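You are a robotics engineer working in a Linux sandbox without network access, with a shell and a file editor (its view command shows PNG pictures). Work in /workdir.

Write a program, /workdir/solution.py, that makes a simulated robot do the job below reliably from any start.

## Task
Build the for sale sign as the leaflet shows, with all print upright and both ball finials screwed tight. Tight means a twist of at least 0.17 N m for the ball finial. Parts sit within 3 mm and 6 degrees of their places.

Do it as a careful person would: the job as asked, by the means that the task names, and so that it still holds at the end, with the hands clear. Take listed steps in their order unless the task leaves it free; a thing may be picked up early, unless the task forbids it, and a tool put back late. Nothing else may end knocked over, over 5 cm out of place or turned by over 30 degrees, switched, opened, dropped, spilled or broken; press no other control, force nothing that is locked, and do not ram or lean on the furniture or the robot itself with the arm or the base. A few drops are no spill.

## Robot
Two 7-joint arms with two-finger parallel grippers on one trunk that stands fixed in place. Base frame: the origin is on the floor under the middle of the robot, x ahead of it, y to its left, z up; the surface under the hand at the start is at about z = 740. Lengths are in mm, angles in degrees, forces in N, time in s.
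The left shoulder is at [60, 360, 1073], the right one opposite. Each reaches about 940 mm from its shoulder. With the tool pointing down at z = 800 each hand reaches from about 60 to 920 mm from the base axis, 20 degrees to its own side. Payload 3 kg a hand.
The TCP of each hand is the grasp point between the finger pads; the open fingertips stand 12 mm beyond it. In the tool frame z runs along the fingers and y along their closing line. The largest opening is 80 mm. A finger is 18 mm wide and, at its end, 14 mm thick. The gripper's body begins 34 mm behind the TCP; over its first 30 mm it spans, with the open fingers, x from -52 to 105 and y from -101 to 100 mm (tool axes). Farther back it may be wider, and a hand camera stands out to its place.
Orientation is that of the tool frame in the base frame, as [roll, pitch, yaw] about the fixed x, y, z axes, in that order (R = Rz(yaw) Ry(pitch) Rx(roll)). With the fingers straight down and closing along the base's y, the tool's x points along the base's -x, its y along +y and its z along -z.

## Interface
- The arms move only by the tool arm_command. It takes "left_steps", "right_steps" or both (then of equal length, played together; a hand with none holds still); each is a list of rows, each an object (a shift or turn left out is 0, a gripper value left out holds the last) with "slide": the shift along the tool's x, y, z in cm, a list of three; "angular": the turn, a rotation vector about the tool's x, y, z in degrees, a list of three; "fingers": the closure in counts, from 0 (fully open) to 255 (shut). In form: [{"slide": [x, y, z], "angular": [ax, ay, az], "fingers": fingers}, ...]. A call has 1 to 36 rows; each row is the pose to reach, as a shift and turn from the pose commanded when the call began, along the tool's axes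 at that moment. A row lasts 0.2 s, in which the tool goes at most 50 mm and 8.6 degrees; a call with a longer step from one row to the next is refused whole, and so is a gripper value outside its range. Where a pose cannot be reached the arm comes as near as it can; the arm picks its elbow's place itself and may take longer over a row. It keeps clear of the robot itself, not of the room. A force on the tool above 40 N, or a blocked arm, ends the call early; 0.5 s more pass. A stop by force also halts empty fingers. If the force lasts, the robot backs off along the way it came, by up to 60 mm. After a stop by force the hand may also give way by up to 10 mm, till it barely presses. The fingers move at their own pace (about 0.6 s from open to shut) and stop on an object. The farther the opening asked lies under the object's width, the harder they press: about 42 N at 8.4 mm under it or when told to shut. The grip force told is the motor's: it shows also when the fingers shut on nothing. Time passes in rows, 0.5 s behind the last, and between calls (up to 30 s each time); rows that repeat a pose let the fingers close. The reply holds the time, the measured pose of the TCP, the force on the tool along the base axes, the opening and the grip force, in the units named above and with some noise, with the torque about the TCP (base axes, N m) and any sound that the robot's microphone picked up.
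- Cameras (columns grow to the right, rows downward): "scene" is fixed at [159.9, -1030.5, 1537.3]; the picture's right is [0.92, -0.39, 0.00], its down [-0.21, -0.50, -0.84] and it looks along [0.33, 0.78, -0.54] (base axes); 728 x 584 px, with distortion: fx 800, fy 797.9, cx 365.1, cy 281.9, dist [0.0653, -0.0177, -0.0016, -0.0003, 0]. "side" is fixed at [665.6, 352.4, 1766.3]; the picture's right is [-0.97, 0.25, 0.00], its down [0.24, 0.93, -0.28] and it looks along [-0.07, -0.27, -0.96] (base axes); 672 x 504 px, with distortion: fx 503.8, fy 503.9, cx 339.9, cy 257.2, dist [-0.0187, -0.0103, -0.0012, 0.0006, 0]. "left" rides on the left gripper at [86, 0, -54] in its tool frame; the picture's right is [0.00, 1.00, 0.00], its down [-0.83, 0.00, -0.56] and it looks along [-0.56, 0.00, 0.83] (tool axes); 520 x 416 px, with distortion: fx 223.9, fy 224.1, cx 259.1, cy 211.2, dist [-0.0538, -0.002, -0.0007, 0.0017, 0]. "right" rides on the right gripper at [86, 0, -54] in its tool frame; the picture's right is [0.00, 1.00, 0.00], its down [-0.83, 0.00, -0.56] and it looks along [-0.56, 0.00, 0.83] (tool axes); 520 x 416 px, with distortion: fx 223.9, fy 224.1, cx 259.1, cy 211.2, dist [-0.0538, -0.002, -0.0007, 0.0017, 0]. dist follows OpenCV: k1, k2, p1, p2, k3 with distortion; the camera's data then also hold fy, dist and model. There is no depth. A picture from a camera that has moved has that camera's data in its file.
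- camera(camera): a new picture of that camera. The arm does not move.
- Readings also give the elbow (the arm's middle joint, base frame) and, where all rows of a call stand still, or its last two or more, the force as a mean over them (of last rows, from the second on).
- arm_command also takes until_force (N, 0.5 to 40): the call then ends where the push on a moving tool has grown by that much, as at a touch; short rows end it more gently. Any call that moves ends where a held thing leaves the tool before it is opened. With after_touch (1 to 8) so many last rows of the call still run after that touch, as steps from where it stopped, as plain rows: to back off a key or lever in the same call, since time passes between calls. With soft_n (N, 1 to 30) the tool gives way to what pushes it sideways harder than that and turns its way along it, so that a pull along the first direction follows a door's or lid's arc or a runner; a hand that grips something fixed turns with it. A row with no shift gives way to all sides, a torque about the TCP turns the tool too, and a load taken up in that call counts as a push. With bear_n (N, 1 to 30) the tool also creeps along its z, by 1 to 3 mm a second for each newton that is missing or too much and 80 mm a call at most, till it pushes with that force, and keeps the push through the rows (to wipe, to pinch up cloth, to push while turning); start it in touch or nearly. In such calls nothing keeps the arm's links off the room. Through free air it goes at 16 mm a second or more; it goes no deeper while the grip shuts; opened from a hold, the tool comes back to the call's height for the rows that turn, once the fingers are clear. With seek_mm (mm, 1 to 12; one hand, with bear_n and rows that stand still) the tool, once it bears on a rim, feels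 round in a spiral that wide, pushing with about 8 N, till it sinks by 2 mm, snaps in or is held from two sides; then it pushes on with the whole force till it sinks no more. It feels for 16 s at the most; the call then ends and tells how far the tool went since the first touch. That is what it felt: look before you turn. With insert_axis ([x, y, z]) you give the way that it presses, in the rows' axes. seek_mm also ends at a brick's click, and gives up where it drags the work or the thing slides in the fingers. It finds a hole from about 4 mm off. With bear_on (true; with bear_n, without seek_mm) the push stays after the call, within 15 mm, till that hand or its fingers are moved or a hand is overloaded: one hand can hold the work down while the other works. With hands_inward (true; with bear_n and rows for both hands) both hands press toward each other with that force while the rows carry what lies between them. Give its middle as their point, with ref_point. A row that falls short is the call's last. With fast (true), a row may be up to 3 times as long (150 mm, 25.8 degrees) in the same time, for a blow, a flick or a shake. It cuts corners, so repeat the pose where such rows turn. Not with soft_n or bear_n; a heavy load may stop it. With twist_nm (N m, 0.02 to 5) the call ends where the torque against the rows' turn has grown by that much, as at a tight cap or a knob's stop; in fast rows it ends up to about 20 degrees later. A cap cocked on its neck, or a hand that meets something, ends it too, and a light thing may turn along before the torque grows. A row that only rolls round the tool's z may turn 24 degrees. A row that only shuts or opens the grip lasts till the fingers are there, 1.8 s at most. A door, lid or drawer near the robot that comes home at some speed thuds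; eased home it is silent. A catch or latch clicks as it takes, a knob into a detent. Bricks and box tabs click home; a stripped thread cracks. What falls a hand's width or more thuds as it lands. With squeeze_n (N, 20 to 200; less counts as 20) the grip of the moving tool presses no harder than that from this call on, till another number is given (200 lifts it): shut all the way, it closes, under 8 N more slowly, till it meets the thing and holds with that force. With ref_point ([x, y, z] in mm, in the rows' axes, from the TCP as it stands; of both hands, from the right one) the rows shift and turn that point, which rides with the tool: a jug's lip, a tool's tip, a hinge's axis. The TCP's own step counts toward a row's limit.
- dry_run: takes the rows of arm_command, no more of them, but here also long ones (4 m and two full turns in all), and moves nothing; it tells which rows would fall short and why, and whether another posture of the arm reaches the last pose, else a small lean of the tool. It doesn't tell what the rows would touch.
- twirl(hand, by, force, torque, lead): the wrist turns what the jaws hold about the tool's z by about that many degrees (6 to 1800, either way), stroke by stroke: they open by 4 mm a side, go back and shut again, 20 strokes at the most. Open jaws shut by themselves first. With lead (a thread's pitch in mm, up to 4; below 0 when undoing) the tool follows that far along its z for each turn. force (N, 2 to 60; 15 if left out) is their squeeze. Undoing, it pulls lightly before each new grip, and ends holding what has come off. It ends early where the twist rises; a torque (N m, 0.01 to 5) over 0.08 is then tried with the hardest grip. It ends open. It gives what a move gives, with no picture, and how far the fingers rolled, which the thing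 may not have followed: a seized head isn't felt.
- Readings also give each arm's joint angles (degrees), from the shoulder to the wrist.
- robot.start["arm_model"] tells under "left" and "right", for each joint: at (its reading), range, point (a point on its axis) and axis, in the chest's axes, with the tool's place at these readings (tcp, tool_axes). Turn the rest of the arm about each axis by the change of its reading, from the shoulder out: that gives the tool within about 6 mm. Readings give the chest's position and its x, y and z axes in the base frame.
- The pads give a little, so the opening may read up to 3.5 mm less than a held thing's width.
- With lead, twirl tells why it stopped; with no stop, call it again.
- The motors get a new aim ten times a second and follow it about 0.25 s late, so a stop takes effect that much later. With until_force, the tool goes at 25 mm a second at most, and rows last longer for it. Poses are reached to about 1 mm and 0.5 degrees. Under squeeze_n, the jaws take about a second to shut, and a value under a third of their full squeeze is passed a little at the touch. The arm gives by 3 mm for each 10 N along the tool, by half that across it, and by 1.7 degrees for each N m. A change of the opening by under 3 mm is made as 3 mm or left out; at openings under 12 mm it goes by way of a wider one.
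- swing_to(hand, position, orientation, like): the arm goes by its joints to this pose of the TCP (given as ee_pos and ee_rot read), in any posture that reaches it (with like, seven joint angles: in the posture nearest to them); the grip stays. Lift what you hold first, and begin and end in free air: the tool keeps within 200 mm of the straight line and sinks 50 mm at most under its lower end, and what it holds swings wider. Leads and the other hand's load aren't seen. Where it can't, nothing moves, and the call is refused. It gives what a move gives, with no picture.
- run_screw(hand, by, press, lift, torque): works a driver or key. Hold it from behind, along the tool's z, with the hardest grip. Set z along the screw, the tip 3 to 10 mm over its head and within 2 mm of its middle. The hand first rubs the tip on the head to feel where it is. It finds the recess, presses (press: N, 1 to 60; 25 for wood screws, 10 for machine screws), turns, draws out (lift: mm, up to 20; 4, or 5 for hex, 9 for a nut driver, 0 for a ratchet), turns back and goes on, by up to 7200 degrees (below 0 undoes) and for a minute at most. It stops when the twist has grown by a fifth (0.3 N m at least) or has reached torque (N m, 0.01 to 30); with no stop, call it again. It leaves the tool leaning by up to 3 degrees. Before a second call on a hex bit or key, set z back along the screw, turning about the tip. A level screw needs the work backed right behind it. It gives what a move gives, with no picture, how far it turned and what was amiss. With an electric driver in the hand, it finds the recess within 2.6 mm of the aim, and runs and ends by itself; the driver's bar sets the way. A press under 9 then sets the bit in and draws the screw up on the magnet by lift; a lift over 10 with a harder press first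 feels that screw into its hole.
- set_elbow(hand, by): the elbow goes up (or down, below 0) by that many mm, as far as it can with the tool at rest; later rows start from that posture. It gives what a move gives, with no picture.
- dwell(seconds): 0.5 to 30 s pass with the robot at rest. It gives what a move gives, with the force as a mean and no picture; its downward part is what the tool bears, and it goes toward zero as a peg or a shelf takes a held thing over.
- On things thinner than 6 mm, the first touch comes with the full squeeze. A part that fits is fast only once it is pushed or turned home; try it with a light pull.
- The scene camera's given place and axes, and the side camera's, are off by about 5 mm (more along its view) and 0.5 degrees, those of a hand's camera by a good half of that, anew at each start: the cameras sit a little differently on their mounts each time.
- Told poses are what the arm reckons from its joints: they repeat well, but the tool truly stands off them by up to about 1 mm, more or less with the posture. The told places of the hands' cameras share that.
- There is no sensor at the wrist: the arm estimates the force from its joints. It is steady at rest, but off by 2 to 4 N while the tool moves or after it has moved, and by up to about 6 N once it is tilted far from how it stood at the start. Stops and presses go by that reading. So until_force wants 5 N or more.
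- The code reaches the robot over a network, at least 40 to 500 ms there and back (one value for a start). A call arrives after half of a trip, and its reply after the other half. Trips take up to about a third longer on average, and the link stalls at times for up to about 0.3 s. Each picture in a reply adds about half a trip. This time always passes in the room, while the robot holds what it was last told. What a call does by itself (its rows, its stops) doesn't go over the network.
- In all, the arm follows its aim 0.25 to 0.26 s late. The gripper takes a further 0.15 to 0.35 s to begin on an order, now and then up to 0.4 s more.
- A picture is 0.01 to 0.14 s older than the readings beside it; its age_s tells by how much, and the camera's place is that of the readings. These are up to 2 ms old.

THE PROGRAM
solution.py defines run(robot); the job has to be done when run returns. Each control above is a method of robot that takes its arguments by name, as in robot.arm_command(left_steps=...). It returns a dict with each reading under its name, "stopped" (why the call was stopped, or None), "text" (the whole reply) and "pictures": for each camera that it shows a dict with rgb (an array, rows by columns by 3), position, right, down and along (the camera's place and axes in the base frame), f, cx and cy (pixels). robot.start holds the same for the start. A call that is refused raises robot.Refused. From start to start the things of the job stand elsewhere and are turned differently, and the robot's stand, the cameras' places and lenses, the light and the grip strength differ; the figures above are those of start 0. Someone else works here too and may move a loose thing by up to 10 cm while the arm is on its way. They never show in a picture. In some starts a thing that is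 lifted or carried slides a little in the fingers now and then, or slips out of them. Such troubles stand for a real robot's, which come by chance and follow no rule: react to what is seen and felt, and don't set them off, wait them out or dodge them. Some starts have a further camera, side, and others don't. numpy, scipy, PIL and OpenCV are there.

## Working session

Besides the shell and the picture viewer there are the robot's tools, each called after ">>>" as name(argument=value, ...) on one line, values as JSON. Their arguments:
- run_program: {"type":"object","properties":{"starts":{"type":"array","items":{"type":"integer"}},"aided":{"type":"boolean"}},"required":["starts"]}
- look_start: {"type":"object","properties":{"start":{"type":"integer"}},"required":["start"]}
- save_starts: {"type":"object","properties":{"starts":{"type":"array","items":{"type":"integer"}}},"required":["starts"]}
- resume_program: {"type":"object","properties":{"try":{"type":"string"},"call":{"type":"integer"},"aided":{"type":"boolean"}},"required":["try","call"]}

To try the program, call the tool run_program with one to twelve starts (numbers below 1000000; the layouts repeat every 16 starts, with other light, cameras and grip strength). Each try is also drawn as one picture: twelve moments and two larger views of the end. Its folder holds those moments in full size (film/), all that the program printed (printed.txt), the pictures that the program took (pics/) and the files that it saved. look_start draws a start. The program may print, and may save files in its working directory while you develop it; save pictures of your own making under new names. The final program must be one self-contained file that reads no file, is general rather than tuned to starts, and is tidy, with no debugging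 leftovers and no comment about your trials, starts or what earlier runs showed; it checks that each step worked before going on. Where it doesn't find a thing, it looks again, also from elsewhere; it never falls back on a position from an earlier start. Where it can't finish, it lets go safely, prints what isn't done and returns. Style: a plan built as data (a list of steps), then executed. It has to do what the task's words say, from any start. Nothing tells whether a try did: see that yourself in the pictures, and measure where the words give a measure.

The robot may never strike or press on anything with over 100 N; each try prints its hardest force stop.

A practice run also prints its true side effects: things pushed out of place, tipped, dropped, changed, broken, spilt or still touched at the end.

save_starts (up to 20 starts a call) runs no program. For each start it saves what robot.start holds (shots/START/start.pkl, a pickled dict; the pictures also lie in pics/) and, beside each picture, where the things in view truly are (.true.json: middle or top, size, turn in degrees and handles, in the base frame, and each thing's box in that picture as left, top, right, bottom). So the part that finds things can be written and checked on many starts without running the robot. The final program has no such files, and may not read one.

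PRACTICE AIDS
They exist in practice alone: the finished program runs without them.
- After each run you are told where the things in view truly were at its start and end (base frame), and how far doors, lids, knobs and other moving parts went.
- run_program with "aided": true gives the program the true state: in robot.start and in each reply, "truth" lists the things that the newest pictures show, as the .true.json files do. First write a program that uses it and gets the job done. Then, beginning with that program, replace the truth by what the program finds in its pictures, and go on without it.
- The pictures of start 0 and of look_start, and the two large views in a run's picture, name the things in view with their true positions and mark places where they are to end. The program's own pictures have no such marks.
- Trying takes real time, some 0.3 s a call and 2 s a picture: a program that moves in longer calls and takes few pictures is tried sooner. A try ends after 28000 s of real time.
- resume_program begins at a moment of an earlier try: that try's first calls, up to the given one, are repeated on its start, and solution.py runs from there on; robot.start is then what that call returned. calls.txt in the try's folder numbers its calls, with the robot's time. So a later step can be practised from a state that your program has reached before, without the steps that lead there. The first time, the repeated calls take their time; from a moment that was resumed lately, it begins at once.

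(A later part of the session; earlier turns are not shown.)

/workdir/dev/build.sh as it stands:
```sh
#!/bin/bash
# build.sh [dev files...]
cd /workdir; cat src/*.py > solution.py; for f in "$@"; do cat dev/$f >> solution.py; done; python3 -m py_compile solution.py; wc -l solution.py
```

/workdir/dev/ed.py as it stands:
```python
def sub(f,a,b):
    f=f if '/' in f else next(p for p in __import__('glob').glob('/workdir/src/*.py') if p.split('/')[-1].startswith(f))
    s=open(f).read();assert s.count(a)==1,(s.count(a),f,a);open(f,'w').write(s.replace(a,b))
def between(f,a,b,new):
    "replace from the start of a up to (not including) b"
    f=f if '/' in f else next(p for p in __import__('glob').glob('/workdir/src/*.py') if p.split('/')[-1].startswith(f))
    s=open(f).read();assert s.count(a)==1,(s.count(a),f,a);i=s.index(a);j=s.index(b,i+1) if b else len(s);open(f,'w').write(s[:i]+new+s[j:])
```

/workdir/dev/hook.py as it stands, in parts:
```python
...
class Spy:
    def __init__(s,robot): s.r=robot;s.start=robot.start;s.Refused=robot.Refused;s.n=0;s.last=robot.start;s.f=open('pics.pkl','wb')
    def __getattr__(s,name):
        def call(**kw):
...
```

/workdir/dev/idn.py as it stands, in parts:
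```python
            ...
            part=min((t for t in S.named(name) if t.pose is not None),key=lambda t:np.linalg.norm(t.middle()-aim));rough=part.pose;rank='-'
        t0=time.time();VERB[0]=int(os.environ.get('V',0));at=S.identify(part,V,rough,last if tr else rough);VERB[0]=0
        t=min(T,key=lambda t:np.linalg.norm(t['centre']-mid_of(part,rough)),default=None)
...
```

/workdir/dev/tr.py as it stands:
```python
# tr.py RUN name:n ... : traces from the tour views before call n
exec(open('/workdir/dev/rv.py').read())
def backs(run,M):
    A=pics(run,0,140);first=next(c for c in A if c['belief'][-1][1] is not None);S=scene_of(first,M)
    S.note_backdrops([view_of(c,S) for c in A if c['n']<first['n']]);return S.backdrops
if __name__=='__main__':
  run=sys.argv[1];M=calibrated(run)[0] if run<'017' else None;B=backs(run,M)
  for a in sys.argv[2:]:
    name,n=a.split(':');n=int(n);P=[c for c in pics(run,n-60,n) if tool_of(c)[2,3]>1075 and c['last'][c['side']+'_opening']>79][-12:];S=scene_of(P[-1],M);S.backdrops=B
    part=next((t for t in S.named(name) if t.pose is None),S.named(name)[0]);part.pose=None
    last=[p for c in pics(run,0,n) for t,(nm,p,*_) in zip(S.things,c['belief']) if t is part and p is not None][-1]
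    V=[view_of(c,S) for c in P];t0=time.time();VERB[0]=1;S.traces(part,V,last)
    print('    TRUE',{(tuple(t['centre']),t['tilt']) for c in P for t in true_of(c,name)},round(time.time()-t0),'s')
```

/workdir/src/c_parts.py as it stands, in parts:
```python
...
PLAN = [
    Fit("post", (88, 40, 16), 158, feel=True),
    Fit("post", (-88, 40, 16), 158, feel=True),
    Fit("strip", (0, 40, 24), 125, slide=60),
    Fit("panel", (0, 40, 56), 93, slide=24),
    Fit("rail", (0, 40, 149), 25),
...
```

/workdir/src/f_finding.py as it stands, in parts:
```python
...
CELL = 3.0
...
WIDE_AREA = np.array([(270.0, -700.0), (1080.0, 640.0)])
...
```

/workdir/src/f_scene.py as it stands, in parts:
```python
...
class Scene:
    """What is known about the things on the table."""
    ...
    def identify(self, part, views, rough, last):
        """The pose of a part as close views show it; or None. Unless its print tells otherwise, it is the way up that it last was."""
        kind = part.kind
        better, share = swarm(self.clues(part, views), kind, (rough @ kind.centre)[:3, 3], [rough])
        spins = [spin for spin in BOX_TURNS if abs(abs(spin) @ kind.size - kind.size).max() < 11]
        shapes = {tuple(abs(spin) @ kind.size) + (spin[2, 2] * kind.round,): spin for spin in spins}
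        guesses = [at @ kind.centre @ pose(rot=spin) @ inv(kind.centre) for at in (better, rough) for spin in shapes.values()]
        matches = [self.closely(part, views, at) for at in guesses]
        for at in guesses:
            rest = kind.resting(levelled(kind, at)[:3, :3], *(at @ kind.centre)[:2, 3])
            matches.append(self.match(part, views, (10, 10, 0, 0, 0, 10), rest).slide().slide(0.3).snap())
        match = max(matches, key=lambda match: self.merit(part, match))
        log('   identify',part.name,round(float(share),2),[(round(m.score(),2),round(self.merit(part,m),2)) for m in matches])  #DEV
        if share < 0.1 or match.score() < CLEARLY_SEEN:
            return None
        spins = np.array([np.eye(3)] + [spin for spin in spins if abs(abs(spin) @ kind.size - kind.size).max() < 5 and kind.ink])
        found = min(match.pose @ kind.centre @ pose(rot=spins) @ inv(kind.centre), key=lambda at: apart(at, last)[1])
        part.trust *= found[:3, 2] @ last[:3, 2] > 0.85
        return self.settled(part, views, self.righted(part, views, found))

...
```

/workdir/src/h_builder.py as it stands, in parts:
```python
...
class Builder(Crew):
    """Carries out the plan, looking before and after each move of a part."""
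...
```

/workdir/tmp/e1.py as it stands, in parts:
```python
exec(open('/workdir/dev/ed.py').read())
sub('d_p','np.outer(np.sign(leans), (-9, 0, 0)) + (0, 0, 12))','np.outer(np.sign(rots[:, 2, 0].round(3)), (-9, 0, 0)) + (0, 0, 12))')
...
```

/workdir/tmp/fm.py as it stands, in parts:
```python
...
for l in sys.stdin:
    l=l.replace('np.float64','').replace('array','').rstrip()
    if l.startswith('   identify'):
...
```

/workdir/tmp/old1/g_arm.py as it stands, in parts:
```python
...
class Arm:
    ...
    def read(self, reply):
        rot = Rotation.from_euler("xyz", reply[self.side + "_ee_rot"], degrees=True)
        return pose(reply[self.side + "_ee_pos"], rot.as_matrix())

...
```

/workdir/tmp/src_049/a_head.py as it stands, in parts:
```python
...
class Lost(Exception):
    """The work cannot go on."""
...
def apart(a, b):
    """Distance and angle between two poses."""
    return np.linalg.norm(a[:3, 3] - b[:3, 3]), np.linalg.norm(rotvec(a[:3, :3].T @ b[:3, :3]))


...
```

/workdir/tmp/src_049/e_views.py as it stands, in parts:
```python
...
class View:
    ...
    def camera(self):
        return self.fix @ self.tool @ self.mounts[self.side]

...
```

```bash
cd /workdir; sed -i 's/t0=time.time();VERB\[0\]=int/part.trust=0.01 if tr else 0.05;t0=time.time();VERB[0]=int/; s/f.{time.time()-t0:.0f}s.,flush=True)/"trust",round(1000*part.trust),flush=True)/' dev/idn.py; (python3 dev/idn.py 049_start133 049_start137 049_start129 049_start131 > tmp/o1.txt 2>&1 &) ; timeout 560 python3 dev/idn.py 049_start136 049_start128 > tmp/o2.txt 2>&1; cat tmp/o1.txt tmp/o2.txt | sed 's/views [0-9] //; s/rough \[[^]]*\] //; s/array//; s/start//' | cut -c1-150
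```

```text
133 151 post rank 0 true ([684.0, -2.0, 830.0], 0, 131.0) -> (([-0.1, -0.2,  0.5]), 0, 134) trust 18
133 301 strip rank 0 true ([488.0, -1.0, 742.0], 90, -85.0) -> (([ 0.3, -0.1,  0. ]), 90, 94) trust 32
133 459 rail rank 0 true None -> (([ 816.5, -122. ,  747. ]), 0, 91) trust 7
133 471 rail rank 0 true None -> (([ 816.8, -121.4,  747. ]), 180, -89) trust 3
133 539 rail rank 0 true None -> (([ 544.5, -121.7,  752.2]), 143, 102) trust 9
133 558 rail rank 0 true ([546.0, -121.0, 747.0], 180, 102.0) -> (([-0.5,  0.5,  0. ]), 180, 102) trust 12
133 611 rail rank 0 true None -> (([ 545.7, -120.8,  747. ]), 180, 102) trust 20
133 1026 green tile rank 0 true ([663.0, 133.0, 769.0], 0, -80.0) -> (([-0.3, -0.9,  0. ]), 1, 100) trust 16
133 1111 holder rank 0 true ([501.0, -293.0, 757.0], 0, -116.0) -> (([-0.2,  0.2,  0. ]), 0, 64) trust 50
133 1167 holder rank 0 true ([498.0, 55.0, 752.0], 90, -8.0) -> (([-0.2,  0.4,  0. ]), 90, -8) trust 3
133 1262 pack rank - true ([520.0, 0.0, 765.0], 0, -90.0) -> (([0.3, 0.5, 0.5]), 0, 90) trust 50
133 2077 pack rank 0 true ([522.0, 361.0, 747.0], 90, 32.0) -> (([ 0.2, -0.4,  0.5]), 90, 32) trust 50
133 2589 pack rank - true ([492.0, 299.0, 765.0], 0, 45.0) -> (([-1. , -0.5,  0.5]), 0, -135) trust 50
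137 109 post rank 0 true ([790.0, -486.0, 816.0], 0, -97.0) -> (([-0.6,  0.1,  0.4]), 0, 82) trust 17
137 254 strip rank 0 true ([400.0, -4.0, 750.0], 94, -58.0) -> (([ 0.2, -0.7,  0.5]), 93, 122) trust 32
129 92 holder rank - true ([400.0, 30.0, 757.0], 0, -135.0) -> (([ 0.2, -0.2,  0. ]), 0, 45) trust 50
129 168 finial rank - true ([459.0, -91.0, 752.0], 92, -178.0) -> (([0.4, 0.7, 0. ]), 90, -89) trust 50
129 393 rail rank 0 true ([610.0, 79.0, 747.0], 0, 42.0) -> (([-0.4,  0.4,  0. ]), 0, 42) trust 47
129 557 finial rank 0 true ([498.0, -255.0, 752.0], 92, -128.0) -> (([-0.4,  0.7,  0. ]), 90, 34) trust 10
129 1392 pen rank 0 true ([805.0, -364.0, 806.0], 3, -99.0) -> (([0.5, 0.6, 0.2]), 3, -162) trust 10
131 148 post rank 0 true ([518.0, -127.0, 830.0], 0, -54.0) -> (([ 0.4, -0.4,  0.5]), 0, 35) trust 3
131 439 finial rank 0 true ([706.0, -255.0, 752.0], 92, -51.0) -> (([ 1. , -0.2,  0. ]), 90, 124) trust 10
131 773 pack rank 0 true ([625.0, 57.0, 747.0], 90, 113.0) -> (([ 0.5, -0.1,  0.5]), 90, 113) trust 50
131 785 pack rank 0 true ([625.0, 57.0, 747.0], 90, 113.0) -> (([ 0.7, -0.2,  0.5]), 90, 113) trust 50
136 109 post rank 1 true ([916.0, -379.0, 752.0], 90, -73.0) -> (([0.6, 0.1, 0. ]), 90, 107) trust 7
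136 164 post rank 0 true ([871.0, -136.0, 752.0], 90, -69.0) -> (([1.7, 0.8, 0. ]), 90, 112) trust 9
136 221 post rank - true None -> (([ 917.3, -378.8,  752. ]), 90, 107) trust 50
136 241 post rank - true None -> (([ 902.2, -377.1,  752. ]), 90, 115) trust 38
136 282 post rank 0 true None -> (([ 902., -377.,  752.]), 90, -177) trust 9
136 323 post rank 0 true None -> (([ 902.3, -376.8,  752. ]), 90, 126) trust 7
136 364 post rank 0 true None -> (([ 902.4, -377.1,  752. ]), 90, 107) trust 11
136 405 post rank 0 true None -> (([ 902.1, -377. ,  752. ]), 90, 124) trust 12
136 446 post rank 1 true None -> (([ 902.2, -377. ,  752. ]), 90, -32) trust 14
136 487 post rank 1 true None -> (([ 902.1, -376.7,  752. ]), 90, 45) trust 9
136 528 post rank 1 true None -> (([ 902.4, -376.8,  752. ]), 90, -48) trust 12
136 569 post rank 1 true None -> (([ 902.1, -377. ,  752. ]), 90, -155) trust 7
136 610 post rank 0 true None -> (([ 901.8, -376.9,  752. ]), 90, 25) trust 10
128 108 holder rank 0 true ([774.0, -74.0, 757.0], 0, 62.0) -> (([0.4, 0.7, 0. ]), 0, 61) trust 50
128 148 holder rank - true ([400.0, -1.0, 757.0], 0, 45.0) -> (([-0.2,  0.3,  0. ]), 0, 45) trust 50
128 204 post rank 0 true ([830.0, -120.0, 752.0], 90, -28.0) -> (([1. , 0.3, 0. ]), 90, 152) trust 16
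128 259 post rank 0 true ([768.0, -348.0, 816.0], 0, -94.0) -> (([-0.1,  0.2,  2. ]), 0, 86) trust 16
128 533 finial rank 0 true ([497.0, -237.0, 752.0], 92, 29.0) -> (([ 0.5, -0.5,  0. ]), 90, -133) trust 10
128 587 finial rank 0 true ([547.0, -181.0, 752.0], 92, -41.0) -> (([ 0.9, -0.2,  0. ]), 90, 45) trust 3
128 703 finial rank 0 true ([766.0, -157.0, 752.0], 92, 87.0) -> (([0.4, 0.2, 0. ]), 90, -2) trust 10
128 839 plate rank 0 true ([659.0, 334.0, 765.0], 0, -91.0) -> (([-0.2,  0.9,  0.4]), 1, 89) trust 26
128 931 orange tile rank 0 true ([598.0, 327.0, 776.0], 57, -91.0) -> (([0.4, 0.2, 0.2]), 58, 90) trust 13
128 1211 pen rank 0 true ([638.0, -213.0, 746.0], 90, -113.0) -> (([ 1. ,  0.8, -0.5]), 90, -23) trust 3
```

```bash
cd /workdir; pgrep -af idn.py; python3 -m py_compile solution.py && wc -l solution.py; grep -n "identify\|   print\|traces" runs/049_start131/log.txt | head -4 | cut -c1-260; grep -n "identify\|DRAG\|TROUBLE\|traces\|PULL" runs/049_start136/log.txt | cut -c1-210 | sed 's/np.float64//g' | head -30
```

```text
2844 solution.py
172:   traces post [(array([ 518.9, -127.2,  830.1]), 0.36), (array([ 373. , -532.6,  807.5]), 0.03), (array([ 232.7, -352.1,  772.9]), 0.03), (array([ 284.6, -445.4,  807.9]), 0.02), (array([ 437.9, -108.9, 1005.1]), -0.04)]
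188:   identify post 0.49 [(np.float64(0.59), np.float64(0.55)), (np.float64(0.83), np.float64(0.79)), (np.float64(0.56), np.float64(0.49)), (np.float64(0.72), np.float64(0.64))]
189:   print [-4, -4, -4, -4, -4, 5, 5, 5, 5]
608:   traces finial [(array([ 706.4, -254. ,  752.2]), 0.38), (array([ 703.3, -248.5,  754.3]), 0.3), (array([ 740.5, -292.2, 1065.4]), -0.11)]
76:TROUBLE the part has slipped out of the right hand
108:   traces post [(array([ 918.7, -379.2,  752.9]), 0.8), (array([ 918.9, -379.4,  752.2]), 0.79), (array([ 847. , -372.9, 1043.6]), 0.01), (array([ 366.3, -551. ,  811.5]), -0.02), (array([ 361.6, -639.3,  8
121:   identify post 0.86 [((0.83), (0.77)), ((0.82), (0.73)), ((0.76), (0.53)), ((0.76), (0.53))]
142:TROUBLE the part has slipped out of the right hand
174:   traces post [(array([ 871.9, -135.7,  754.9]), 0.76), (array([ 872.7, -135.7,  754.3]), 0.75), (array([1063.1,  244. ,  804.6]), 0.01), (array([ 864.4, -218.8, 1100.1]), 0.0), (array([ 364.1, -592.7,  80
187:   identify post 0.75 [((0.75), (0.7)), ((0.75), (0.7)), ((0.74), (0.57)), ((0.74), (0.57))]
252:DRAG post right 4 [ 916.6 -378.9  752. ] [-17.3  10.    0. ] 0 tilt 20
272:   identify post 0.84 [((0.83), (0.81)), ((0.83), (0.81)), ((0.78), (0.68)), ((0.78), (0.68))]
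274:DRAG post right 4 [ 917.3 -378.8  752. ] [-17.3  10.    0. ] 0 tilt 20
295:   identify post 0.79 [((0.73), (0.69)), ((0.6), (0.4)), ((0.73), (0.65)), ((0.73), (0.67))]
297:TROUBLE no arm has a way to bring the post
330:   traces post [(array([ 905.3, -376.8,  752.7]), 0.77), (array([ 905.1, -376.8,  752.7]), 0.77), (array([ 905.9, -376.6,  752.4]), 0.73), (array([ 247.7, -648.1,  836.7]), 0.0), (array([ 245.4, -557.5,  79
343:   identify post 0.88 [((0.83), (0.81)), ((0.83), (0.8)), ((0.82), (0.72)), ((0.82), (0.71))]
346:TROUBLE no arm has a way to bring the post
379:   traces post [(array([ 906.5, -376.2,  752.4]), 0.74), (array([ 906.1, -376.3,  752.5]), 0.75), (array([ 906.4, -376.3,  752.4]), 0.73), (array([ 363.4, -590.1,  798.6]), 0.12), (array([ 363.1, -594.5,  7
392:   identify post 0.89 [((0.83), (0.8)), ((0.83), (0.8)), ((0.81), (0.64)), ((0.81), (0.64))]
395:TROUBLE no arm has a way to bring the post
428:   traces post [(array([ 905.9, -375.9,  753. ]), 0.74), (array([ 905.6, -375.9,  752.9]), 0.74), (array([ 905.7, -375.8,  752.7]), 0.71), (array([ 885.7, -356.4,  791.2]), 0.18), (array([1064.3,  260.4,  8
441:   identify post 0.86 [((0.82), (0.77)), ((0.8), (0.67)), ((0.8), (0.73)), ((0.8), (0.73))]
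444:TROUBLE no arm has a way to bring the post
477:   traces post [(array([ 904. , -376.7,  753.8]), 0.73), (array([ 904.2, -376.8,  753.7]), 0.73), (array([ 904.6, -376.8,  753.5]), 0.7), (array([1061.6,  245.9,  804.4]), 0.01)]
490:   identify post 0.88 [((0.83), (0.79)), ((0.81), (0.66)), ((0.82), (0.69)), ((0.82), (0.69))]
493:TROUBLE no arm has a way to bring the post
526:   traces post [(array([ 905.2, -376.2,  752.7]), 0.73), (array([ 905.2, -376.4,  752.6]), 0.73), (array([ 905.3, -376.4,  752.6]), 0.71), (array([ 885.1, -353.3,  796. ]), 0.16)]
539:   identify post 0.87 [((0.81), (0.75)), ((0.81), (0.64)), ((0.8), (0.68)), ((0.8), (0.68))]
542:TROUBLE no arm has a way to bring the post
575:   traces post [(array([ 904.6, -377. ,  752.7]), 0.74), (array([ 904.6, -377. ,  752.8]), 0.74), (array([ 904.7, -376.8,  752.9]), 0.72), (array([ 870.8, -359. ,  801.8]), 0.17), (array([1058.2,  239.6,  8
588:   identify post 0.86 [((0.82), (0.8)), ((0.79), (0.63)), ((0.81), (0.64)), ((0.81), (0.64))]
591:TROUBLE no arm has a way to bring the post
624:   traces post [(array([ 905.9, -376.6,  752.7]), 0.74), (array([ 906. , -376.5,  752.5]), 0.72), (array([ 906. , -376.3,  752.6]), 0.71), (array([ 884.3, -360.6,  804.9]), 0.09), (array([1068.7,  251.3,  8
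```

```bash
cd /workdir; python3 - <<'EOF'
exec(open('/workdir/dev/ed.py').read())
sub('f_s','        part.trust *= found[:3, 2] @ last[:3, 2] > 0.85\n','        part.trust *= apart(found, last)[1] < 30\n')
EOF
cat dev/inject.py; sed -n 66,84p runs/049_start136/log.txt | cut -c1-150; grep -n "def drag" -B22 -A48 src/d_planner.py
```

```text
# ================= dev: practise the recovery by letting parts fall
_getattr=Spy.__getattr__
def _dropper(s,name):
    call=_getattr(s,name)
    if name not in('arm_command','swing_to'): return call
    def dropping(**kw):
        b=s.__dict__.get('builder');d=s.__dict__.setdefault('drops',{});rng=s.__dict__.setdefault('rng',np.random.default_rng(int(s.start['pictures']['scene']['rgb'].sum())))
        side=kw.get('hand') or next(k[:-6] for k in kw if k.endswith('_steps'))
        if b and b.held and b.hold.side==side and b.arms[side].width and 'fingers' not in kw.get(side+'_steps',[{}])[0]:
            k=id(b.held)
            if k not in d: d[k]=int(rng.choice([2,2,2,3,3,4,5])) if rng.random()<DROP.get(b.held.name,0.35) else -1
            d[k]-=1
            if d[k]==0:
                cmd=_getattr(s,'arm_command');op={'fingers':counts(min(b.hold.width+4,80))};log('INJECT',b.held.name)
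                if name=='arm_command':
                    st=kw[side+'_steps'];i=int(rng.integers(0,len(st)));kw[side+'_steps']=st[:i]+[{**r,**op} for r in st[i:i+4]];call(**kw)
                else:
                    rot=b.arms[side].aim[:3,:3];way=(np.array(kw['position'])-b.arms[side].at[:3,3])*(1,1,0)*rng.random();n=max(int(np.linalg.norm(way)/40)+1,1);w=rng.normal(size=3);w=w/np.linalg.norm(w)*7
                    cmd(**{side+'_steps':[{'slide':(rot.T@way*(i+1)/n/10).tolist(),'angular':(w*max(i-n+4,0)*(n>2)).tolist(),**(op if i>=n-3 else {})} for i in range(n)]})
                cmd(**{side+'_steps':[op]*3});r=cmd(**{side+'_steps':[{'fingers':255}]})
                return {**r,'stopped':'x','text':r['text'].replace("on the row's line",'')}
        return call(**kw)
    return dropping
Spy.__getattr__=_dropper
DROP={'panel':0.15}
   sighted [-0.  -0.5] 0.1 s 0.78 0.72 bar 0.51
  #62 148s arm_c r n1 [818.4, -321.0, 942.2] F [1.3, 0.9, 0.3] o 48.0  {'f': 48} 
  #63 150s arm_c r n2 [818.1, -321.1, 902.2] F [0.7, 1.1, 0.3] o 48.0  {'until_force': 14} 
  #64 152s arm_c r n7 [818.3, -321.1, 882.3] F [1.1, 1.0, 0.7] o 48.0  {'until_force': 8} 
  #65 154s arm_c r n1 [818.3, -321.1, 882.5] F [0.9, 0.8, 0.8] o 23.9 g32 {'f': 0} 
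  #66 161s arm_c r n5 [818.1, -321.4, 1058.1] F [0.7, -0.2, -0.4] o 23.9 g32 {'until_force': 15} 
INJECT post
  #67 163s arm_c r n3 [798.6, -321.9, 1108.6] F [0.1, -0.2, 1.0] o 27.9  {'f': 28} heard: thud
  #68 164s arm_c r n3 [798.6, -321.9, 1108.5] F [-0.1, 0.0, 0.9] o 27.9  {'f': 28} 
  #69 165s arm_c r n1 [798.6, -321.9, 1108.5] F [-0.2, -0.3, 1.0] o 0.0 g25 {'f': 0} 
TROUBLE the part has slipped out of the right hand
  #70 169s swing r n0 [329.1, -599.9, 1100.2] F [1.2, 0.1, 0.2] o 0.0 g25  
  #71 170s arm_c r n1 [329.8, -600.4, 1100.0] F [1.9, 0.5, 0.1] o 79.9  {'f': 80} 
  #72 172s swing r n0 [440.6, -419.6, 1109.9] F [0.0, 0.8, 0.7] o 79.9   
  #73 camera right TRUE post [ 102.2 -178.4  -64.5] dtilt 90 dyaw 15
  #74 174s swing r n0 [660.4, -429.8, 1110.0] F [0.4, 0.5, 0.0] o 79.9   
  #75 camera right TRUE post [-0.8 -0.4 -0.5] dtilt -0 dyaw -0 TRUE post [ 102.2 -178.4  -64.5] dtilt 90 dyaw 15
  #76 176s swing r n0 [660.6, -171.4, 1110.0] F [0.1, 1.3, -0.7] o 79.9   
  #77 camera right TRUE post [-0.8 -0.4 -0.5] dtilt -0 dyaw -0 TRUE post [ 102.2 -178.4  -64.5] dtilt 90 dyaw 15
372-                if np.linalg.norm(shift) > 60 or abs(angle) > 12:
373-                    yield Slide(choice.cost + abs(angle) / 15 - 35, shift - 45 * wall[:3, 0], angle)
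374-
375-    def clearings(self, part):
376-        """Slides that give a lying part more room, or bring it nearer. A round one is kept near the line of its axis."""
377-        kind, obstacles = part.kind, self.obstacles(part)[1:]
378-        tall = obstacles[bounds(obstacles)[1][:, 2] > TABLE + 60]
379-
380-        def slide(shift):
381-            spot = part.middle() + shift
382-            down = kind.resting(levelled(kind, part.pose)[:3, :3], *spot[:2]) @ kind.boxes
383-            gap = clearance(down[None], obstacles, 40.0)[0]
384-            cramped = np.maximum(140 - distances(spot, tall), 0).max(initial=0)
385-            remote = max(np.linalg.norm((spot - (540, 0, 0)) * (1, 0.5, 0)) - 140, 0)
386-            return (40 - max(gap, 0)) ** 2 / 80 + cramped / 4 + remote / 5, down[0, :3, 3] - part.middle() if gap > 0 else shift
387-        now = slide(np.zeros(3))[0]
388-        for length, way in itertools.product((20, 40, 70, 100, 140, 190, 250, 330), turn("z", np.arange(0, 360, 15))[:, :, 0]):
389-            across = lies_round(part) * abs(np.cross(way, part.pose[:3, 2])[2])
390-            if across < 0.75:
391-                cost, shift = slide(length * way)
392-                yield Slide(cost - now + 10 * across ** 2, shift, 0.0)
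393-
394:    def drag(self, part):
395-        """A press on a lying part, and the slide after which the part is easier to get at; or None."""
396-        obstacles, lying = self.obstacles(part)[1:], np.ptp(bounds(part.boxes()[0]), axis=0)[2] < 60
397-        starts = self.choices(part, [just(part.pose)], presses(part)) if lying else []
398-        slides = [*self.clearings(part), *(self.berths(part) if too_wide(part.kind) else [])] if starts else []
399-        bearable, found = clearance(obstacles[:, None], part.boxes(), 2.0) - 1.5, []
400-        for slide in sorted(slides, key=lambda slide: slide.cost + np.linalg.norm(slide.shift) / 40):
401-            path = [slid(part, share * slide.shift * (1, 1, 0), share * slide.angle) for share in np.linspace(0, 1, 21)[1:]]
402-            free = (clearance(obstacles[:, None], np.concatenate([at @ part.kind.boxes for at in path]), 2.0) > bearable).all()
403-            choices, end = starts if free and len(found) < 16 else [], slid(part, slide.shift, slide.angle)
404-            for at in end, path[0], path[4], path[9], path[14]:
405-                choices = [choice._replace(cost=choice.cost + way.cost / 4) for choice, way in self.with_grips(part, choices, just(at))]
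406-            if choices:
407-                later, twin = self.supposing(part, end)
408-                found.append((slide.cost + min(later.ease(twin) - 60, 0), cheapest(choices), slide))
409-        ways = [(gain + choice.cost + np.linalg.norm(slide.shift) / 40, choice, slide) for gain, choice, slide in found if gain < -3]
410-        return min(ways, key=lambda way: way[0])[1:] if ways else None
411-
412-    # ---- changing the grip
413-
414-    def open_sites(self, part, rests, keep_free=NO_BOXES):
415-        """Sites on the bare table where a part may be set down, resting in one of some ways."""
416-        kind = part.kind
417-        obstacles = np.concatenate([self.obstacles(part)[1:], keep_free])
418-        spots = np.array(list(itertools.product(range(400, 761, 30), range(-450, 451, 30), [TABLE])))
419-        room = clearance(pose(spots)[:, None] @ block((2, 2, 100)), obstacles, kind.size.max() / 2 + 80)
420-        for y in (0, np.clip(part.pose[1, 3], -300, 300)):
421-            spot = spots[(room - np.linalg.norm(spots[:, :2] - (540, y), axis=1) / 5).argmax()]
422-            room[np.linalg.norm(spots - spot, axis=1) < 100] = -np.inf
423-            for rest in rests:
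424-                for yaw in np.arange(0, 360 if rest[2, 2] < 0.9 else 360 / len(kind.turns), 45):
425-                    at = kind.resting(turn("z", yaw) @ rest, *spot[:2])
426-                    if clearance((at @ kind.boxes)[None], obstacles, 25.0)[0] > 20:
427-                        yield site_at(kind, at)
428-
429-    def relays(self, part, starts, later, goal, keep_free=NO_BOXES, detour=np.inf):
430-        """Starts with moves to the table from which a second grip, among the things as they will be, leads to the goal.
431-
432-        detour: the cost of a place from which no single grip does.
433-        """
434-        twin = later.things[self.things.index(part)]
435-        ends = later.choices(twin, [goal])
436-        rests = [np.eye(3)] * part.kind.stands + [turn("y", 90)] * part.kind.round
437-        for site in self.open_sites(part, rests, keep_free):
438-            rest = min((end.cost + way.cost for end, way in later.with_grips(twin, ends, site)), default=detour)
439-            if rest < np.inf:
440-                for start, way in self.with_grips(part, starts, site):
441-                    yield start, Move(REGRIP_COST + way.cost + rest, "table", way)
442-
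```

```bash
cd /workdir; cat src/g_arm.py; cat > dev/stop.py <<'EOF'

# dev: stop early
_adv=Builder.advance
def _advance(self,step):
    if step is None or PLAN.index(step)>=STOP_AT: raise Lost('dev stop')
    return _adv(self,step)
Builder.advance=_advance
STOP_AT=2
EOF
dev/build.sh hook.py stop.py; sed -n 66,74p runs/049_start136/calls.txt | cut -c1-120
```

```text
# ---------------------------------------------------------------- the arms

THREAD = 1.25           # mm a turn


def counts(opening):
    return int(round(255 * (1 - opening / 80)))


def line(start, end, step=40.0):
    """Poses from start to end, no more than step apart."""
    length, angle = apart(start, end)
    rows = int(max(length / step, angle / min(8, step))) + 1
    return [between(start, end, row / rows) for row in range(1, rows + 1)]


class Arm:
    """One arm with its last readings. `aim` is the pose that it was told to hold."""

    def __init__(self, robot, side):
        self.robot, self.side, self.chain = robot, side, Chain(robot.start, side)
        self.width = None       # of the part in its fingers
        self.note(robot.start)

    def note(self, reply, path=None):
        """Takes in the reply to a move along a path; tells whether the hand got to its end."""
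        rot = Rotation.from_euler("xyz", reply[self.side + "_ee_rot"], degrees=True)
        self.at, self.stopped = pose(reply[self.side + "_ee_pos"], rot.as_matrix()), reply["stopped"]
        self.joints, self.opening = np.array(reply[self.side + "_joint angles"]), reply[self.side + "_opening"]
        arrived = bool(path) and not self.stopped and max(apart(path[-1], self.at)) < 4
        if path and "on the row's line" in reply["text"]:
            passed = np.array([at for a, b in zip([self.aim] + path, path) for at in [a] + line(a, b, 0.2)])
            self.aim = passed[np.linalg.norm(passed[:, :3, 3] - self.at[:3, 3], axis=1).argmin()]
        else:
            self.aim = path[-1] if arrived else self.at
        if self.width and ("left the tool" in reply["text"] or not self.pinches(self.width)):
            self.width = None
            raise Trouble(f"the part has slipped out of the {self.side} hand")
        return arrived

    def pinches(self, width):
        return max(width - 3.6, 1.5) < self.opening < width + 2

    def rows(self, path, opening=None):
        fingers = {} if opening is None else {"fingers": counts(opening)}
        return [{"slide": (step[:3, 3] / 10).round(4).tolist(), "angular": rotvec(step[:3, :3]).round(4).tolist(), **fingers}
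                for step in inv(self.aim) @ np.array(path)]

    def follow(self, path, opening=None, **options):
        """Moves along the poses; tells whether it got to the last."""
        return all(self.note(self.robot.arm_command(**{self.side + "_steps": self.rows(piece, opening)}, **options), piece)
                   for piece in (path[first:first + 36] for first in range(0, len(path), 36)))

    def go(self, target, step=40.0, **options):
        return self.follow(line(self.aim, target, step), **options)

    def lift(self, height, step=40.0, **options):
        return self.go(moved(self.aim, height * UP), step, **options)

    def ease_to(self, target):
        """Goes to a pose among the things, gently enough to stop at a touch."""
        if not self.go(target, until_force=14):
            raise Trouble(f"the {self.side} hand is stopped on its way")

    def land(self, target, run_up=6.0):
        """Comes down on a pose exactly, allowing for what the arm stands off its aim on such a way."""
        aim = target
        for _ in range(3):
            above = moved(aim, run_up * UP)
            if not self.follow(line(self.aim, above, 5) + line(above, aim, 2), until_force=8):
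                return
            error = target @ inv(self.at)
            if np.linalg.norm((target - self.at)[:2, 3]) < 0.3 and apart(target, self.at)[1] < 0.2:
                return
            aim = error @ aim

    def seek(self):
        """Feels round for a hole under the held part."""
        rows = self.rows([self.aim] * 2)
        self.note(self.robot.arm_command(**{self.side + "_steps": rows}, bear_n=8, seek_mm=2.5,
                                         insert_axis=(-self.aim[2, :3]).tolist()))

    def twirl(self, by, torque):
        """Screws down what lies between the fingers; tells whether its twist has risen to a torque."""
        reply = self.robot.twirl(hand=self.side, by=by, force=20, torque=torque, lead=THREAD)
        self.note(reply)
        return "rose to the torque" in reply["text"]

    def wring(self, start):
        """Gives a screwed-down part a last brisk stroke from a pose. The pads slip on it before the thread takes harm."""
        self.go(start, opening=45)
        self.follow([self.aim], 0, squeeze_n=30)
        self.follow([self.aim @ flat(0, 0, 0, angle) for angle in (23, 46, 69, 92)])
        self.follow([self.aim], 45, squeeze_n=200)

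    def grip(self, opening):
        self.width = None
        self.follow([self.aim], opening)

    def swing(self, target, joints=None, splits=3):
        """Goes to a pose high above the table by the joints, if need be in several stages."""
        joints = self.chain.solve(target[None])[0][0] if joints is None else joints
        angles = Rotation.from_matrix(target[:3, :3]).as_euler("xyz", degrees=True)
        try:
            return self.note(self.robot.swing_to(hand=self.side, position=target[:3, 3].tolist(),
                                                 orientation=angles.tolist(), like=joints.tolist()), [target])
        except self.robot.Refused:
            half = (self.joints + joints) / 2
            stage = self.chain.frames(half)[3]
            stage[2, 3] = max(stage[2, 3], TRANSIT)
            return splits > 0 and self.swing(stage, half, splits - 1) and self.swing(target, joints, splits - 1)

    def draw_back(self):
        """Goes straight toward its own side for a stretch; tells whether it got anywhere."""
        start, way = self.at, (np.array(self.own(420, 400, 0)) - self.at[:3, 3]) * (1, 1, 0)
        self.go(moved(self.aim, unit(way) * min(np.linalg.norm(way), 220)))
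        return apart(start, self.at)[0] > 20

    def hand(self):
        return self.at @ hand_boxes(self.opening)

    def boxes(self):
        return np.concatenate([self.hand(), link_boxes(self.chain, self.joints)])

    def own(self, x, y, z):
        """A place on this arm's side of the table."""
        return x, y * np.sign(self.chain.shoulder[1]), z


def together(arms, paths, opening=None, **options):
    """Moves both arms at once along paths of equal length; tells whether they got to the ends."""
    reply = arms[0].robot.arm_command(**{arm.side + "_steps": arm.rows(path, opening) for arm, path in zip(arms, paths)}, **options)
    return all([arm.note(reply, path) for arm, path in zip(arms, paths)])
2852 solution.py
66 161.2 s arm_command
67 162.9 s arm_command
68 164.1 s arm_command
69 165.3 s arm_command
70 168.6 s swing_to
71 170.0 s arm_command
72 171.7 s swing_to
73 171.7 s camera
74 173.9 s swing_to
```

>>> resume_program(try="runs/049_start136", call=71, aided=true)

```text
start 136: the program crashed; ended at 170 s after 0 calls; force stops 0; side effects: none; picture: runs/050_start136/film.png
truly, at the start (base frame, mm): sign base middle [716.0, 52.0, 827.0], turned -106.0 degrees; phone strip middle [721.0, 388.0, 762.0], turned -87.0 degrees; for sale panel middle [781.0, 391.0, 792.0], turned -87.0 degrees; open house plate middle [661.0, 385.0, 765.0], turned -87.0 degrees; green feature tile middle [603.0, 323.0, 769.0], turned -87.0 degrees; teal feature tile middle [598.0, 442.0, 769.0], turned -87.0 degrees; orange feature tile middle [601.0, 382.0, 769.0], turned -87.0 degrees; grooved post middle [813.0, -201.0, 816.0], turned -88.0 degrees; grooved post middle [817.0, -321.0, 816.0], turned -88.0 degrees; top rail middle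 [558.0, 0.0, 747.0], turned -85.0 degrees; card holder middle [603.0, -271.0, 757.0], turned 145.0 degrees; business card pack middle [913.0, -308.0, 765.0], turned 66.0 degrees; desk pen middle [815.0, -261.0, 806.0], turned -88.0 degrees; ball finial middle [615.0, -170.0, 752.0], turned 64.0 degrees; ball finial middle [692.0, -306.0, 752.0], turned 14.0 degrees; fan blade middle [580.0, -488.0, 766.0], turned 90.0 degrees
truly, at the end (base frame, mm): sign base middle [716.0, 52.0, 827.0], turned -106.0 degrees; phone strip middle [721.0, 388.0, 762.0], turned -87.0 degrees; for sale panel middle [781.0, 391.0, 792.0], turned -87.0 degrees; open house plate middle [661.0, 385.0, 765.0], turned -87.0 degrees; green feature tile middle [603.0, 323.0, 769.0], turned -87.0 degrees; teal feature tile middle [598.0, 442.0, 769.0], turned -87.0 degrees; orange feature tile middle [601.0, 382.0, 769.0], turned -87.0 degrees; grooved post middle [813.0, -201.0, 816.0], turned -88.0 degrees; grooved post middle [916.0, -379.0, 752.0], turned -73.0 degrees; top rail middle [558.0, 0.0, 747.0], turned -85.0 degrees; card holder middle [603.0, -271.0, 757.0], turned 145.0 degrees; business card pack middle [913.0, -308.0, 765.0], turned 66.0 degrees; desk pen middle [815.0, -261.0, 806.0], turned -88.0 degrees; ball finial middle [615.0, -170.0, 752.0], turned 64.0 degrees; ball finial middle [692.0, -306.0, 752.0], turned 14.0 degrees; fan blade middle [580.0, -488.0, 766.0], turned 90.0 degrees
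Traceback (most recent call last):
  File "solution.py", line 2793, in run
    builder = Builder(robot)
  File "solution.py", line 2346, in __init__
    super().__init__(robot)
    ~~~~~~~~~~~~~~~~^^^^^^^
  File "solution.py", line 2104, in __init__
    self.scene = Scene({side: inv(arm.at) @ told_pose(robot.start["pictures"][side]) for side, arm in self.arms.items()})
                                                      ~~~~~~~~~~~~~~~~~~~~~~~^^^^^^
KeyError: 'left'
```

```bash
cd /workdir; grep -n "start\[" src/*.py | cut -c1-170; python3 - <<'EOF'
exec(open('/workdir/dev/ed.py').read())
sub('/workdir/dev/hook.py',"s.f=open('pics.pkl','wb')\n","""s.f=open('pics.pkl','wb');s.resumed()
    def resumed(s):
        if not all(k in s.start.get('pictures',{}) for k in('left','right')):
            s.start=s.last={**s.start,'pictures':{k:s.r.camera(camera=k)['pictures'][k] for k in('left','right','scene')}}
""")
EOF
dev/build.sh hook.py stop.py
```

```text
src/b_kin.py:21:        model = start["arm_model"][side]
src/b_kin.py:22:        self.shoulder = np.array(start["chest position"]) + model["point"][0]
src/d_planner.py:698:        shifts = start[:3, 3] + parts * (1, 1, 0)
src/d_planner.py:699:        paths = pose(shifts, turn("z", parts[..., 2]) @ start[:3, :3]).swapaxes(0, 1)
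src/h_builder.py:23:        self.scene = Scene({side: inv(arm.at) @ told_pose(robot.start["pictures"][side]) for side, arm in self.arms.items()})
src/h_builder.py:469:        log('DRAG',part.name,choice.side,round(choice.cost),part.middle(),slide.shift,round(slide.angle),'tilt',round(np.degrees(np.arccos(-start[2,2
2855 solution.py
```

>>> resume_program(try="runs/049_start136", call=71, aided=true)

```text
start 136: the program ran to its end; ended at 590 s after 167 calls; force stops 0; side effects: none; picture: runs/051_start136/film.png
truly, at the start (base frame, mm): sign base middle [716.0, 52.0, 827.0], turned -106.0 degrees; phone strip middle [721.0, 388.0, 762.0], turned -87.0 degrees; for sale panel middle [781.0, 391.0, 792.0], turned -87.0 degrees; open house plate middle [661.0, 385.0, 765.0], turned -87.0 degrees; green feature tile middle [603.0, 323.0, 769.0], turned -87.0 degrees; teal feature tile middle [598.0, 442.0, 769.0], turned -87.0 degrees; orange feature tile middle [601.0, 382.0, 769.0], turned -87.0 degrees; grooved post middle [813.0, -201.0, 816.0], turned -88.0 degrees; grooved post middle [817.0, -321.0, 816.0], turned -88.0 degrees; top rail middle [558.0, 0.0, 747.0], turned -85.0 degrees; card holder middle [603.0, -271.0, 757.0], turned 145.0 degrees; business card pack middle [913.0, -308.0, 765.0], turned 66.0 degrees; desk pen middle [815.0, -261.0, 806.0], turned -88.0 degrees; ball finial middle [615.0, -170.0, 752.0], turned 64.0 degrees; ball finial middle [692.0, -306.0, 752.0], turned 14.0 degrees; fan blade middle [580.0, -488.0, 766.0], turned 90.0 degrees
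truly, at the end (base frame, mm): sign base middle [716.0, 52.0, 827.0], turned -106.0 degrees; phone strip middle [721.0, 388.0, 762.0], turned -87.0 degrees; for sale panel middle [781.0, 391.0, 792.0], turned -87.0 degrees; open house plate middle [661.0, 385.0, 765.0], turned -87.0 degrees; green feature tile middle [603.0, 323.0, 769.0], turned -87.0 degrees; teal feature tile middle [598.0, 442.0, 769.0], turned -87.0 degrees; orange feature tile middle [601.0, 382.0, 769.0], turned -87.0 degrees; grooved post middle [813.0, -201.0, 816.0], turned -88.0 degrees; grooved post middle [916.0, -379.0, 752.0], turned -73.0 degrees; top rail middle [558.0, 0.0, 747.0], turned -85.0 degrees; card holder middle [603.0, -271.0, 757.0], turned 145.0 degrees; business card pack middle [913.0, -308.0, 765.0], turned 66.0 degrees; desk pen middle [815.0, -261.0, 806.0], turned -88.0 degrees; ball finial middle [615.0, -170.0, 752.0], turned 64.0 degrees; ball finial middle [692.0, -306.0, 752.0], turned 14.0 degrees; fan blade middle [580.0, -488.0, 766.0], turned 90.0 degrees
Stopped: not found: post. Not done: fit post, fit post, fit strip, fit panel, fit rail, fit finial, screw finial, fit finial, screw finial, fit plate, fit orange tile, fit teal tile, fit green tile, fit holder, fit pack, fit pen.
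```

```bash
cd /workdir; grep -v "^  #\|anchor\|lookout" runs/051_start136/log.txt | sed 's/np.float64//g; s/array//g' | cut -c1-330 | head -30; grep -n "^LOOSE" src/*.py
```

```text
SURVEY missing [] {'left': (([ 84.9,   0.8, -53.1]), [-26.95, -27.17, 87.01]), 'right': (([ 83.4,  -0.2, -53.8]), [-27.31, -26.75, 86.95])}
SITE [0. 0.] 0.0
AWKWARD ['pack']
TAKE post right 1 w 24.0 [  0.   0. 132.] z [ 0. -0. -1.] tilt 0
   sighted [-0.   5.8] -0.3 s 0.11 0.13 bar 0.26
TROUBLE the post is not where it was
   follow base [0.48, 0.48, 0.23, 0.2, 0.24, 0.15, 0.11, 0.09, 0.08] 0.95 [-0.1 -0. ] 0
   follow rack [0.7, 0.7, 0.32, 0.09, 0.08, 0.21, 0.09, 0.09, 0.09] 0.88 [-0.4 -0. ] 0
   follow stand [0.56, 0.56, 0.35, 0.15, 0.14, 0.13, 0.12, 0.15, 0.13] 0.9 [-0.  -0.3] 0
   traces post [(([1080.1,  253. ,  803.1]), 0.01), (([258.3, 519.6, 813. ]), 0.0), (([ 815. , -199.9,  809.8]), -0.02), (([ 919.4, -377.7,  754.8]), -0.04)]
   traces pen [(([ 815.3, -261.2,  818.8]), 0.27), (([ 815.6, -260.3,  818.1]), 0.2)]
   identify pen 0.86 [((0.78), (1.0)), ((0.73), (0.48)), ((0.73), (0.49)), ((0.77), (0.98)), ((0.66), (0.59)), ((0.61), (0.84)), ((0.62), (0.84)), ((0.66), (0.6))]
   print pen 0 0
   follow base [0.49, 0.49, 0.25, 0.21, 0.25, 0.15, 0.12, 0.09, 0.08] 0.94 [-0.  0.] 0
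   follow rack [0.71, 0.71, 0.31, 0.09, 0.08, 0.1, 0.1, 0.19, 0.07] 0.85 [0.  0.1] 0
   follow stand [0.69, 0.69, 0.46, 0.18, 0.15, 0.17, 0.17, 0.17, 0.15] 0.88 [-0.2  0. ] 0
   traces post [(([1072.8,  250.1,  804.6]), 0.01), (([ 812.9, -201. ,  809.9]), -0.03)]
   follow base [0.5, 0.5, 0.26, 0.25, 0.22, 0.16, 0.11, 0.1, 0.08] 0.94 [-0.  -0.1] 0
   follow rack [0.69, 0.69, 0.31, 0.08, 0.07, 0.1, 0.1, 0.15, 0.07] 0.83 [ 0.1 -0.2] 0
   follow stand [0.67, 0.67, 0.45, 0.18, 0.18, 0.19, 0.15, 0.17, 0.15] 0.85 [ 0.  -0.2] 0
   traces post [(([1076.8,  248.5,  804.3]), 0.01), (([ 813. , -201. ,  809.7]), -0.03)]
src/d_planner.py:10:LOOSE = ("rail", "holder", "pack", "finial")
```

```bash
cd /workdir; cat >> dev/stop.py <<'EOF'
_nb=Scene.note_backdrops
def _note(self,views):
    _nb(self,views)
    for b in self.backdrops.values():
        x,y=np.meshgrid(*(np.arange(lo,hi,CELL) for lo,hi in WIDE_AREA.T),indexing='ij')
        for p in CLEAN: b[np.hypot(x-p[0],y-p[1])<130]=0
Scene.note_backdrops=_note
CLEAN=[(916,-379)]
EOF
dev/build.sh hook.py stop.py
```

```text
2863 solution.py
```

>>> resume_program(try="runs/049_start136", call=71, aided=true)

```text
start 136: the program ran to its end; ended at 1610 s after 535 calls; force stops 0; side effects: none; picture: runs/052_start136/film.png
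truly, at the start (base frame, mm): sign base middle [716.0, 52.0, 827.0], turned -106.0 degrees; phone strip middle [721.0, 388.0, 762.0], turned -87.0 degrees; for sale panel middle [781.0, 391.0, 792.0], turned -87.0 degrees; open house plate middle [661.0, 385.0, 765.0], turned -87.0 degrees; green feature tile middle [603.0, 323.0, 769.0], turned -87.0 degrees; teal feature tile middle [598.0, 442.0, 769.0], turned -87.0 degrees; orange feature tile middle [601.0, 382.0, 769.0], turned -87.0 degrees; grooved post middle [813.0, -201.0, 816.0], turned -88.0 degrees; grooved post middle [817.0, -321.0, 816.0], turned -88.0 degrees; top rail middle [558.0, 0.0, 747.0], turned -85.0 degrees; card holder middle [603.0, -271.0, 757.0], turned 145.0 degrees; business card pack middle [913.0, -308.0, 765.0], turned 66.0 degrees; desk pen middle [815.0, -261.0, 806.0], turned -88.0 degrees; ball finial middle [615.0, -170.0, 752.0], turned 64.0 degrees; ball finial middle [692.0, -306.0, 752.0], turned 14.0 degrees; fan blade middle [580.0, -488.0, 766.0], turned 90.0 degrees
truly, at the end (base frame, mm): sign base middle [716.0, 52.0, 827.0], turned -106.0 degrees; phone strip middle [721.0, 388.0, 762.0], turned -87.0 degrees; for sale panel middle [781.0, 391.0, 792.0], turned -87.0 degrees; open house plate middle [661.0, 385.0, 765.0], turned -87.0 degrees; green feature tile middle [603.0, 323.0, 769.0], turned -87.0 degrees; teal feature tile middle [598.0, 442.0, 769.0], turned -87.0 degrees; orange feature tile middle [601.0, 382.0, 769.0], turned -87.0 degrees; grooved post middle [731.0, -43.0, 822.0], turned 74.0 degrees; grooved post middle [916.0, -379.0, 752.0], turned -73.0 degrees; top rail middle [558.0, 0.0, 747.0], turned -85.0 degrees; card holder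 middle [603.0, -271.0, 757.0], turned 145.0 degrees; business card pack middle [913.0, -308.0, 765.0], turned 66.0 degrees; desk pen middle [815.0, -261.0, 806.0], turned -88.0 degrees; ball finial middle [615.0, -170.0, 752.0], turned 64.0 degrees; ball finial middle [692.0, -306.0, 752.0], turned 14.0 degrees; fan blade middle [580.0, -488.0, 766.0], turned 90.0 degrees
Stopped: no arm has a way to bring the post. Not done: fit post, fit strip, fit panel, fit rail, fit finial, screw finial, fit finial, screw finial, fit plate, fit orange tile, fit teal tile, fit green tile, fit holder, fit pack, fit pen.
```

```bash
cd /workdir; grep -n "DRAG" -A14 runs/052_start136/log.txt | sed 's/np.float64//g; s/array//g' | cut -c1-200 | head -50; grep -c "no arm" runs/052_start136/log.txt
```

```text
9
```

```bash
cd /workdir; sed -n 1,118p src/d_planner.py
```

```text
# ---------------------------------------------------------------- choosing grips and ways

TRANSIT = 1100.0        # height of the TCP while an arm swings
MEETING = (480.0, 0.0, 1150.0)      # where one hand gives a part to the other
STAND_OFF = 130.0       # from how far a hand comes straight at a part that the other holds
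FINGER_ROOM = 5.0       # the least by which the fingers open wider than the part
REGRIP_COST = 25.0
AWKWARD = 20.0          # a pick that costs more is made early, while there is room for it
LOOSE = ("rail", "holder", "pack", "finial")

Grips = namedtuple("Grips", "tools width cost bearing zone")
Site = namedtuple("Site", "poses costs slide")
# Reach: an arm swings to its perch in the posture `joints`, and goes on straight over `hover` to `tool`.
Reach = namedtuple("Reach", "cost part tool hover perch joints")
Choice = namedtuple("Choice", "cost side grip width reach")
# Move: where a held part goes next: to its "seat", to the "table", or to the other "hand", the taker.
Move = namedtuple("Move", "cost goal reach taker", defaults=[None])
# Slide: a shift and a turn for a part that stays lying; its cost is below 0 by what it is expected to gain.
Slide = namedtuple("Slide", "cost shift angle")


def some(grips, index):
    return Grips(*(values[index] for values in grips))


def grips_in(choices):
    return Grips(np.array([choice.grip for choice in choices]), np.array([choice.width for choice in choices]), 0, 0, 0)


def grip_spots(low, high, size):
    """Places for the TCP along one side of a face; in some the fingertips end just short of the far side."""
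    middle = (low + high) / 2
    if high - low < 10:
        return middle + np.array([0, 3.5, -3.5, 12.6 - size / 2, size / 2 - 12.6])
    inset = np.array([d for d in (-5, -2, 1, 5, 10) if d < (high - low) / 2])
    offset = np.array([d for d in (-60, -40, -20, -10, 0, 10, 20, 40, 60) if abs(d) < (high - low) / 2 - 12 or d == 0])
    return np.concatenate([low + inset, high - inset, middle + offset])


@functools.lru_cache(None)
def grips_of(kind):
    """All ways to pinch a kind of thing, as tool poses in its frame."""
    pad = np.array(list(itertools.product(np.linspace(-8, 8, 9), [0], np.linspace(-6, 11, 10))))
    found = []
    for k in [k for k in range(kind.round, 3) if kind.size[k] < 70]:
        low, high = bounds(kind.boxes[0])
        closing = np.eye(3)[k]
        low[k] = high[k] = (low[k] + high[k]) / 2
        if kind.round:
            low[:2], high[:2] = -3 * (1 - closing[:2]), 3 * (1 - closing[:2])
        if k < 2:
            high[2] = kind.neck
        spots = np.array(list(itertools.product(*([low[i]] if i == k else grip_spots(low[i], high[i], kind.size[i])
                                                  for i in range(3)))))
        zones = np.digitize((spots - (low + high) / 2) / kind.size, (-0.21, 0.21)) @ (1, 3, 9)
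        most = np.prod(np.minimum(np.delete(high - low, k) / 19, 1))
        for bearing, (angle, flip) in enumerate(itertools.product(np.arange(0, 360, 7.5), (1, -1)), 100 * k):
            way = spun(closing * angle) @ np.roll(closing, 1)
            tools = pose(spots, np.c_[np.cross(flip * closing, way), flip * closing, way])
            touch = pad @ tools[0, :3, :3].T + spots[:, None]
            hold = np.minimum(((touch > low - 1e-6) & (touch < high + 1e-6)).all(2).mean(1) / most, 1)
            cost = 8 * (1 - hold) ** 2 + np.linalg.norm(spots[:, :2], axis=1) / 25 + 4 * (k == 2)
            found += [(tools[i], kind.size[k], cost[i], bearing, zones[i]) for i in np.nonzero(hold > 0.33)[0]]
    grips = Grips(*map(np.array, zip(*found)))
    return some(grips, clearance(grips.tools[:, None] @ HAND, kind.boxes) > 1)


def shortlist(groups, cost, each):
    """Indices of the cheapest few in each group."""
    order = np.lexsort((cost, groups))
    order = order[np.isfinite(cost[order])]
    return order[np.arange(len(order)) - np.searchsorted(groups[order], groups[order]) < each]


def cheapest(ways):
    return min(filter(None, ways), key=lambda way: way.cost, default=None)


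def unlike(choices, count):
    """The cheapest choices, leaving out those that are much like a cheaper one."""
    kept = []
    for choice in sorted(choices, key=lambda choice: choice.cost):
        if len(kept) < count and not any(other.side == choice.side and alike(other.grip, choice.grip) for other in kept):
            kept.append(choice)
    return kept


def site_at(kind, at, slide=0.0):
    return Site(at @ kind.turns, np.zeros(len(kind.turns)), slide)


def just(at):
    """A site of one pose."""
    return Site(at[None], np.zeros(1), 0.0)


def site_of(part):
    """Where a part is to be picked. A board in the rack has play and may be leaned a little."""
    site = site_at(part.kind, part.pose)
    if part.name not in ("strip", "panel", "plate") or not part.holder:
        return site
    leans = np.array([0, -2.5, 2.5, -5, 5])
    poses = (site.poses[:, None] @ pose(rot=turn("x", leans))).reshape(-1, 4, 4)
    return site._replace(poses=poses, costs=np.tile(abs(leans) ** 2 / 2 + abs(leans), len(site.poses)))


def askew(part):
    """Wide grips on a lying round part, with a site at which it counts as turned a little."""
    grips, about = grips_of(part.kind), pose(part.middle())
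    grips = some(grips, np.full(len(grips.width), lies_round(part)))
    poses = about @ pose(rot=turn("z", np.array([-35, -20, 0, 20, 35]))) @ inv(about) @ part.pose
    return grips._replace(width=grips.width + 21), Site(poses, np.array([4, 1, 0, 1, 4]), 0.0)


def lies_round(part):
    return part.kind.round and abs(part.pose[2, 2]) < 0.5
```

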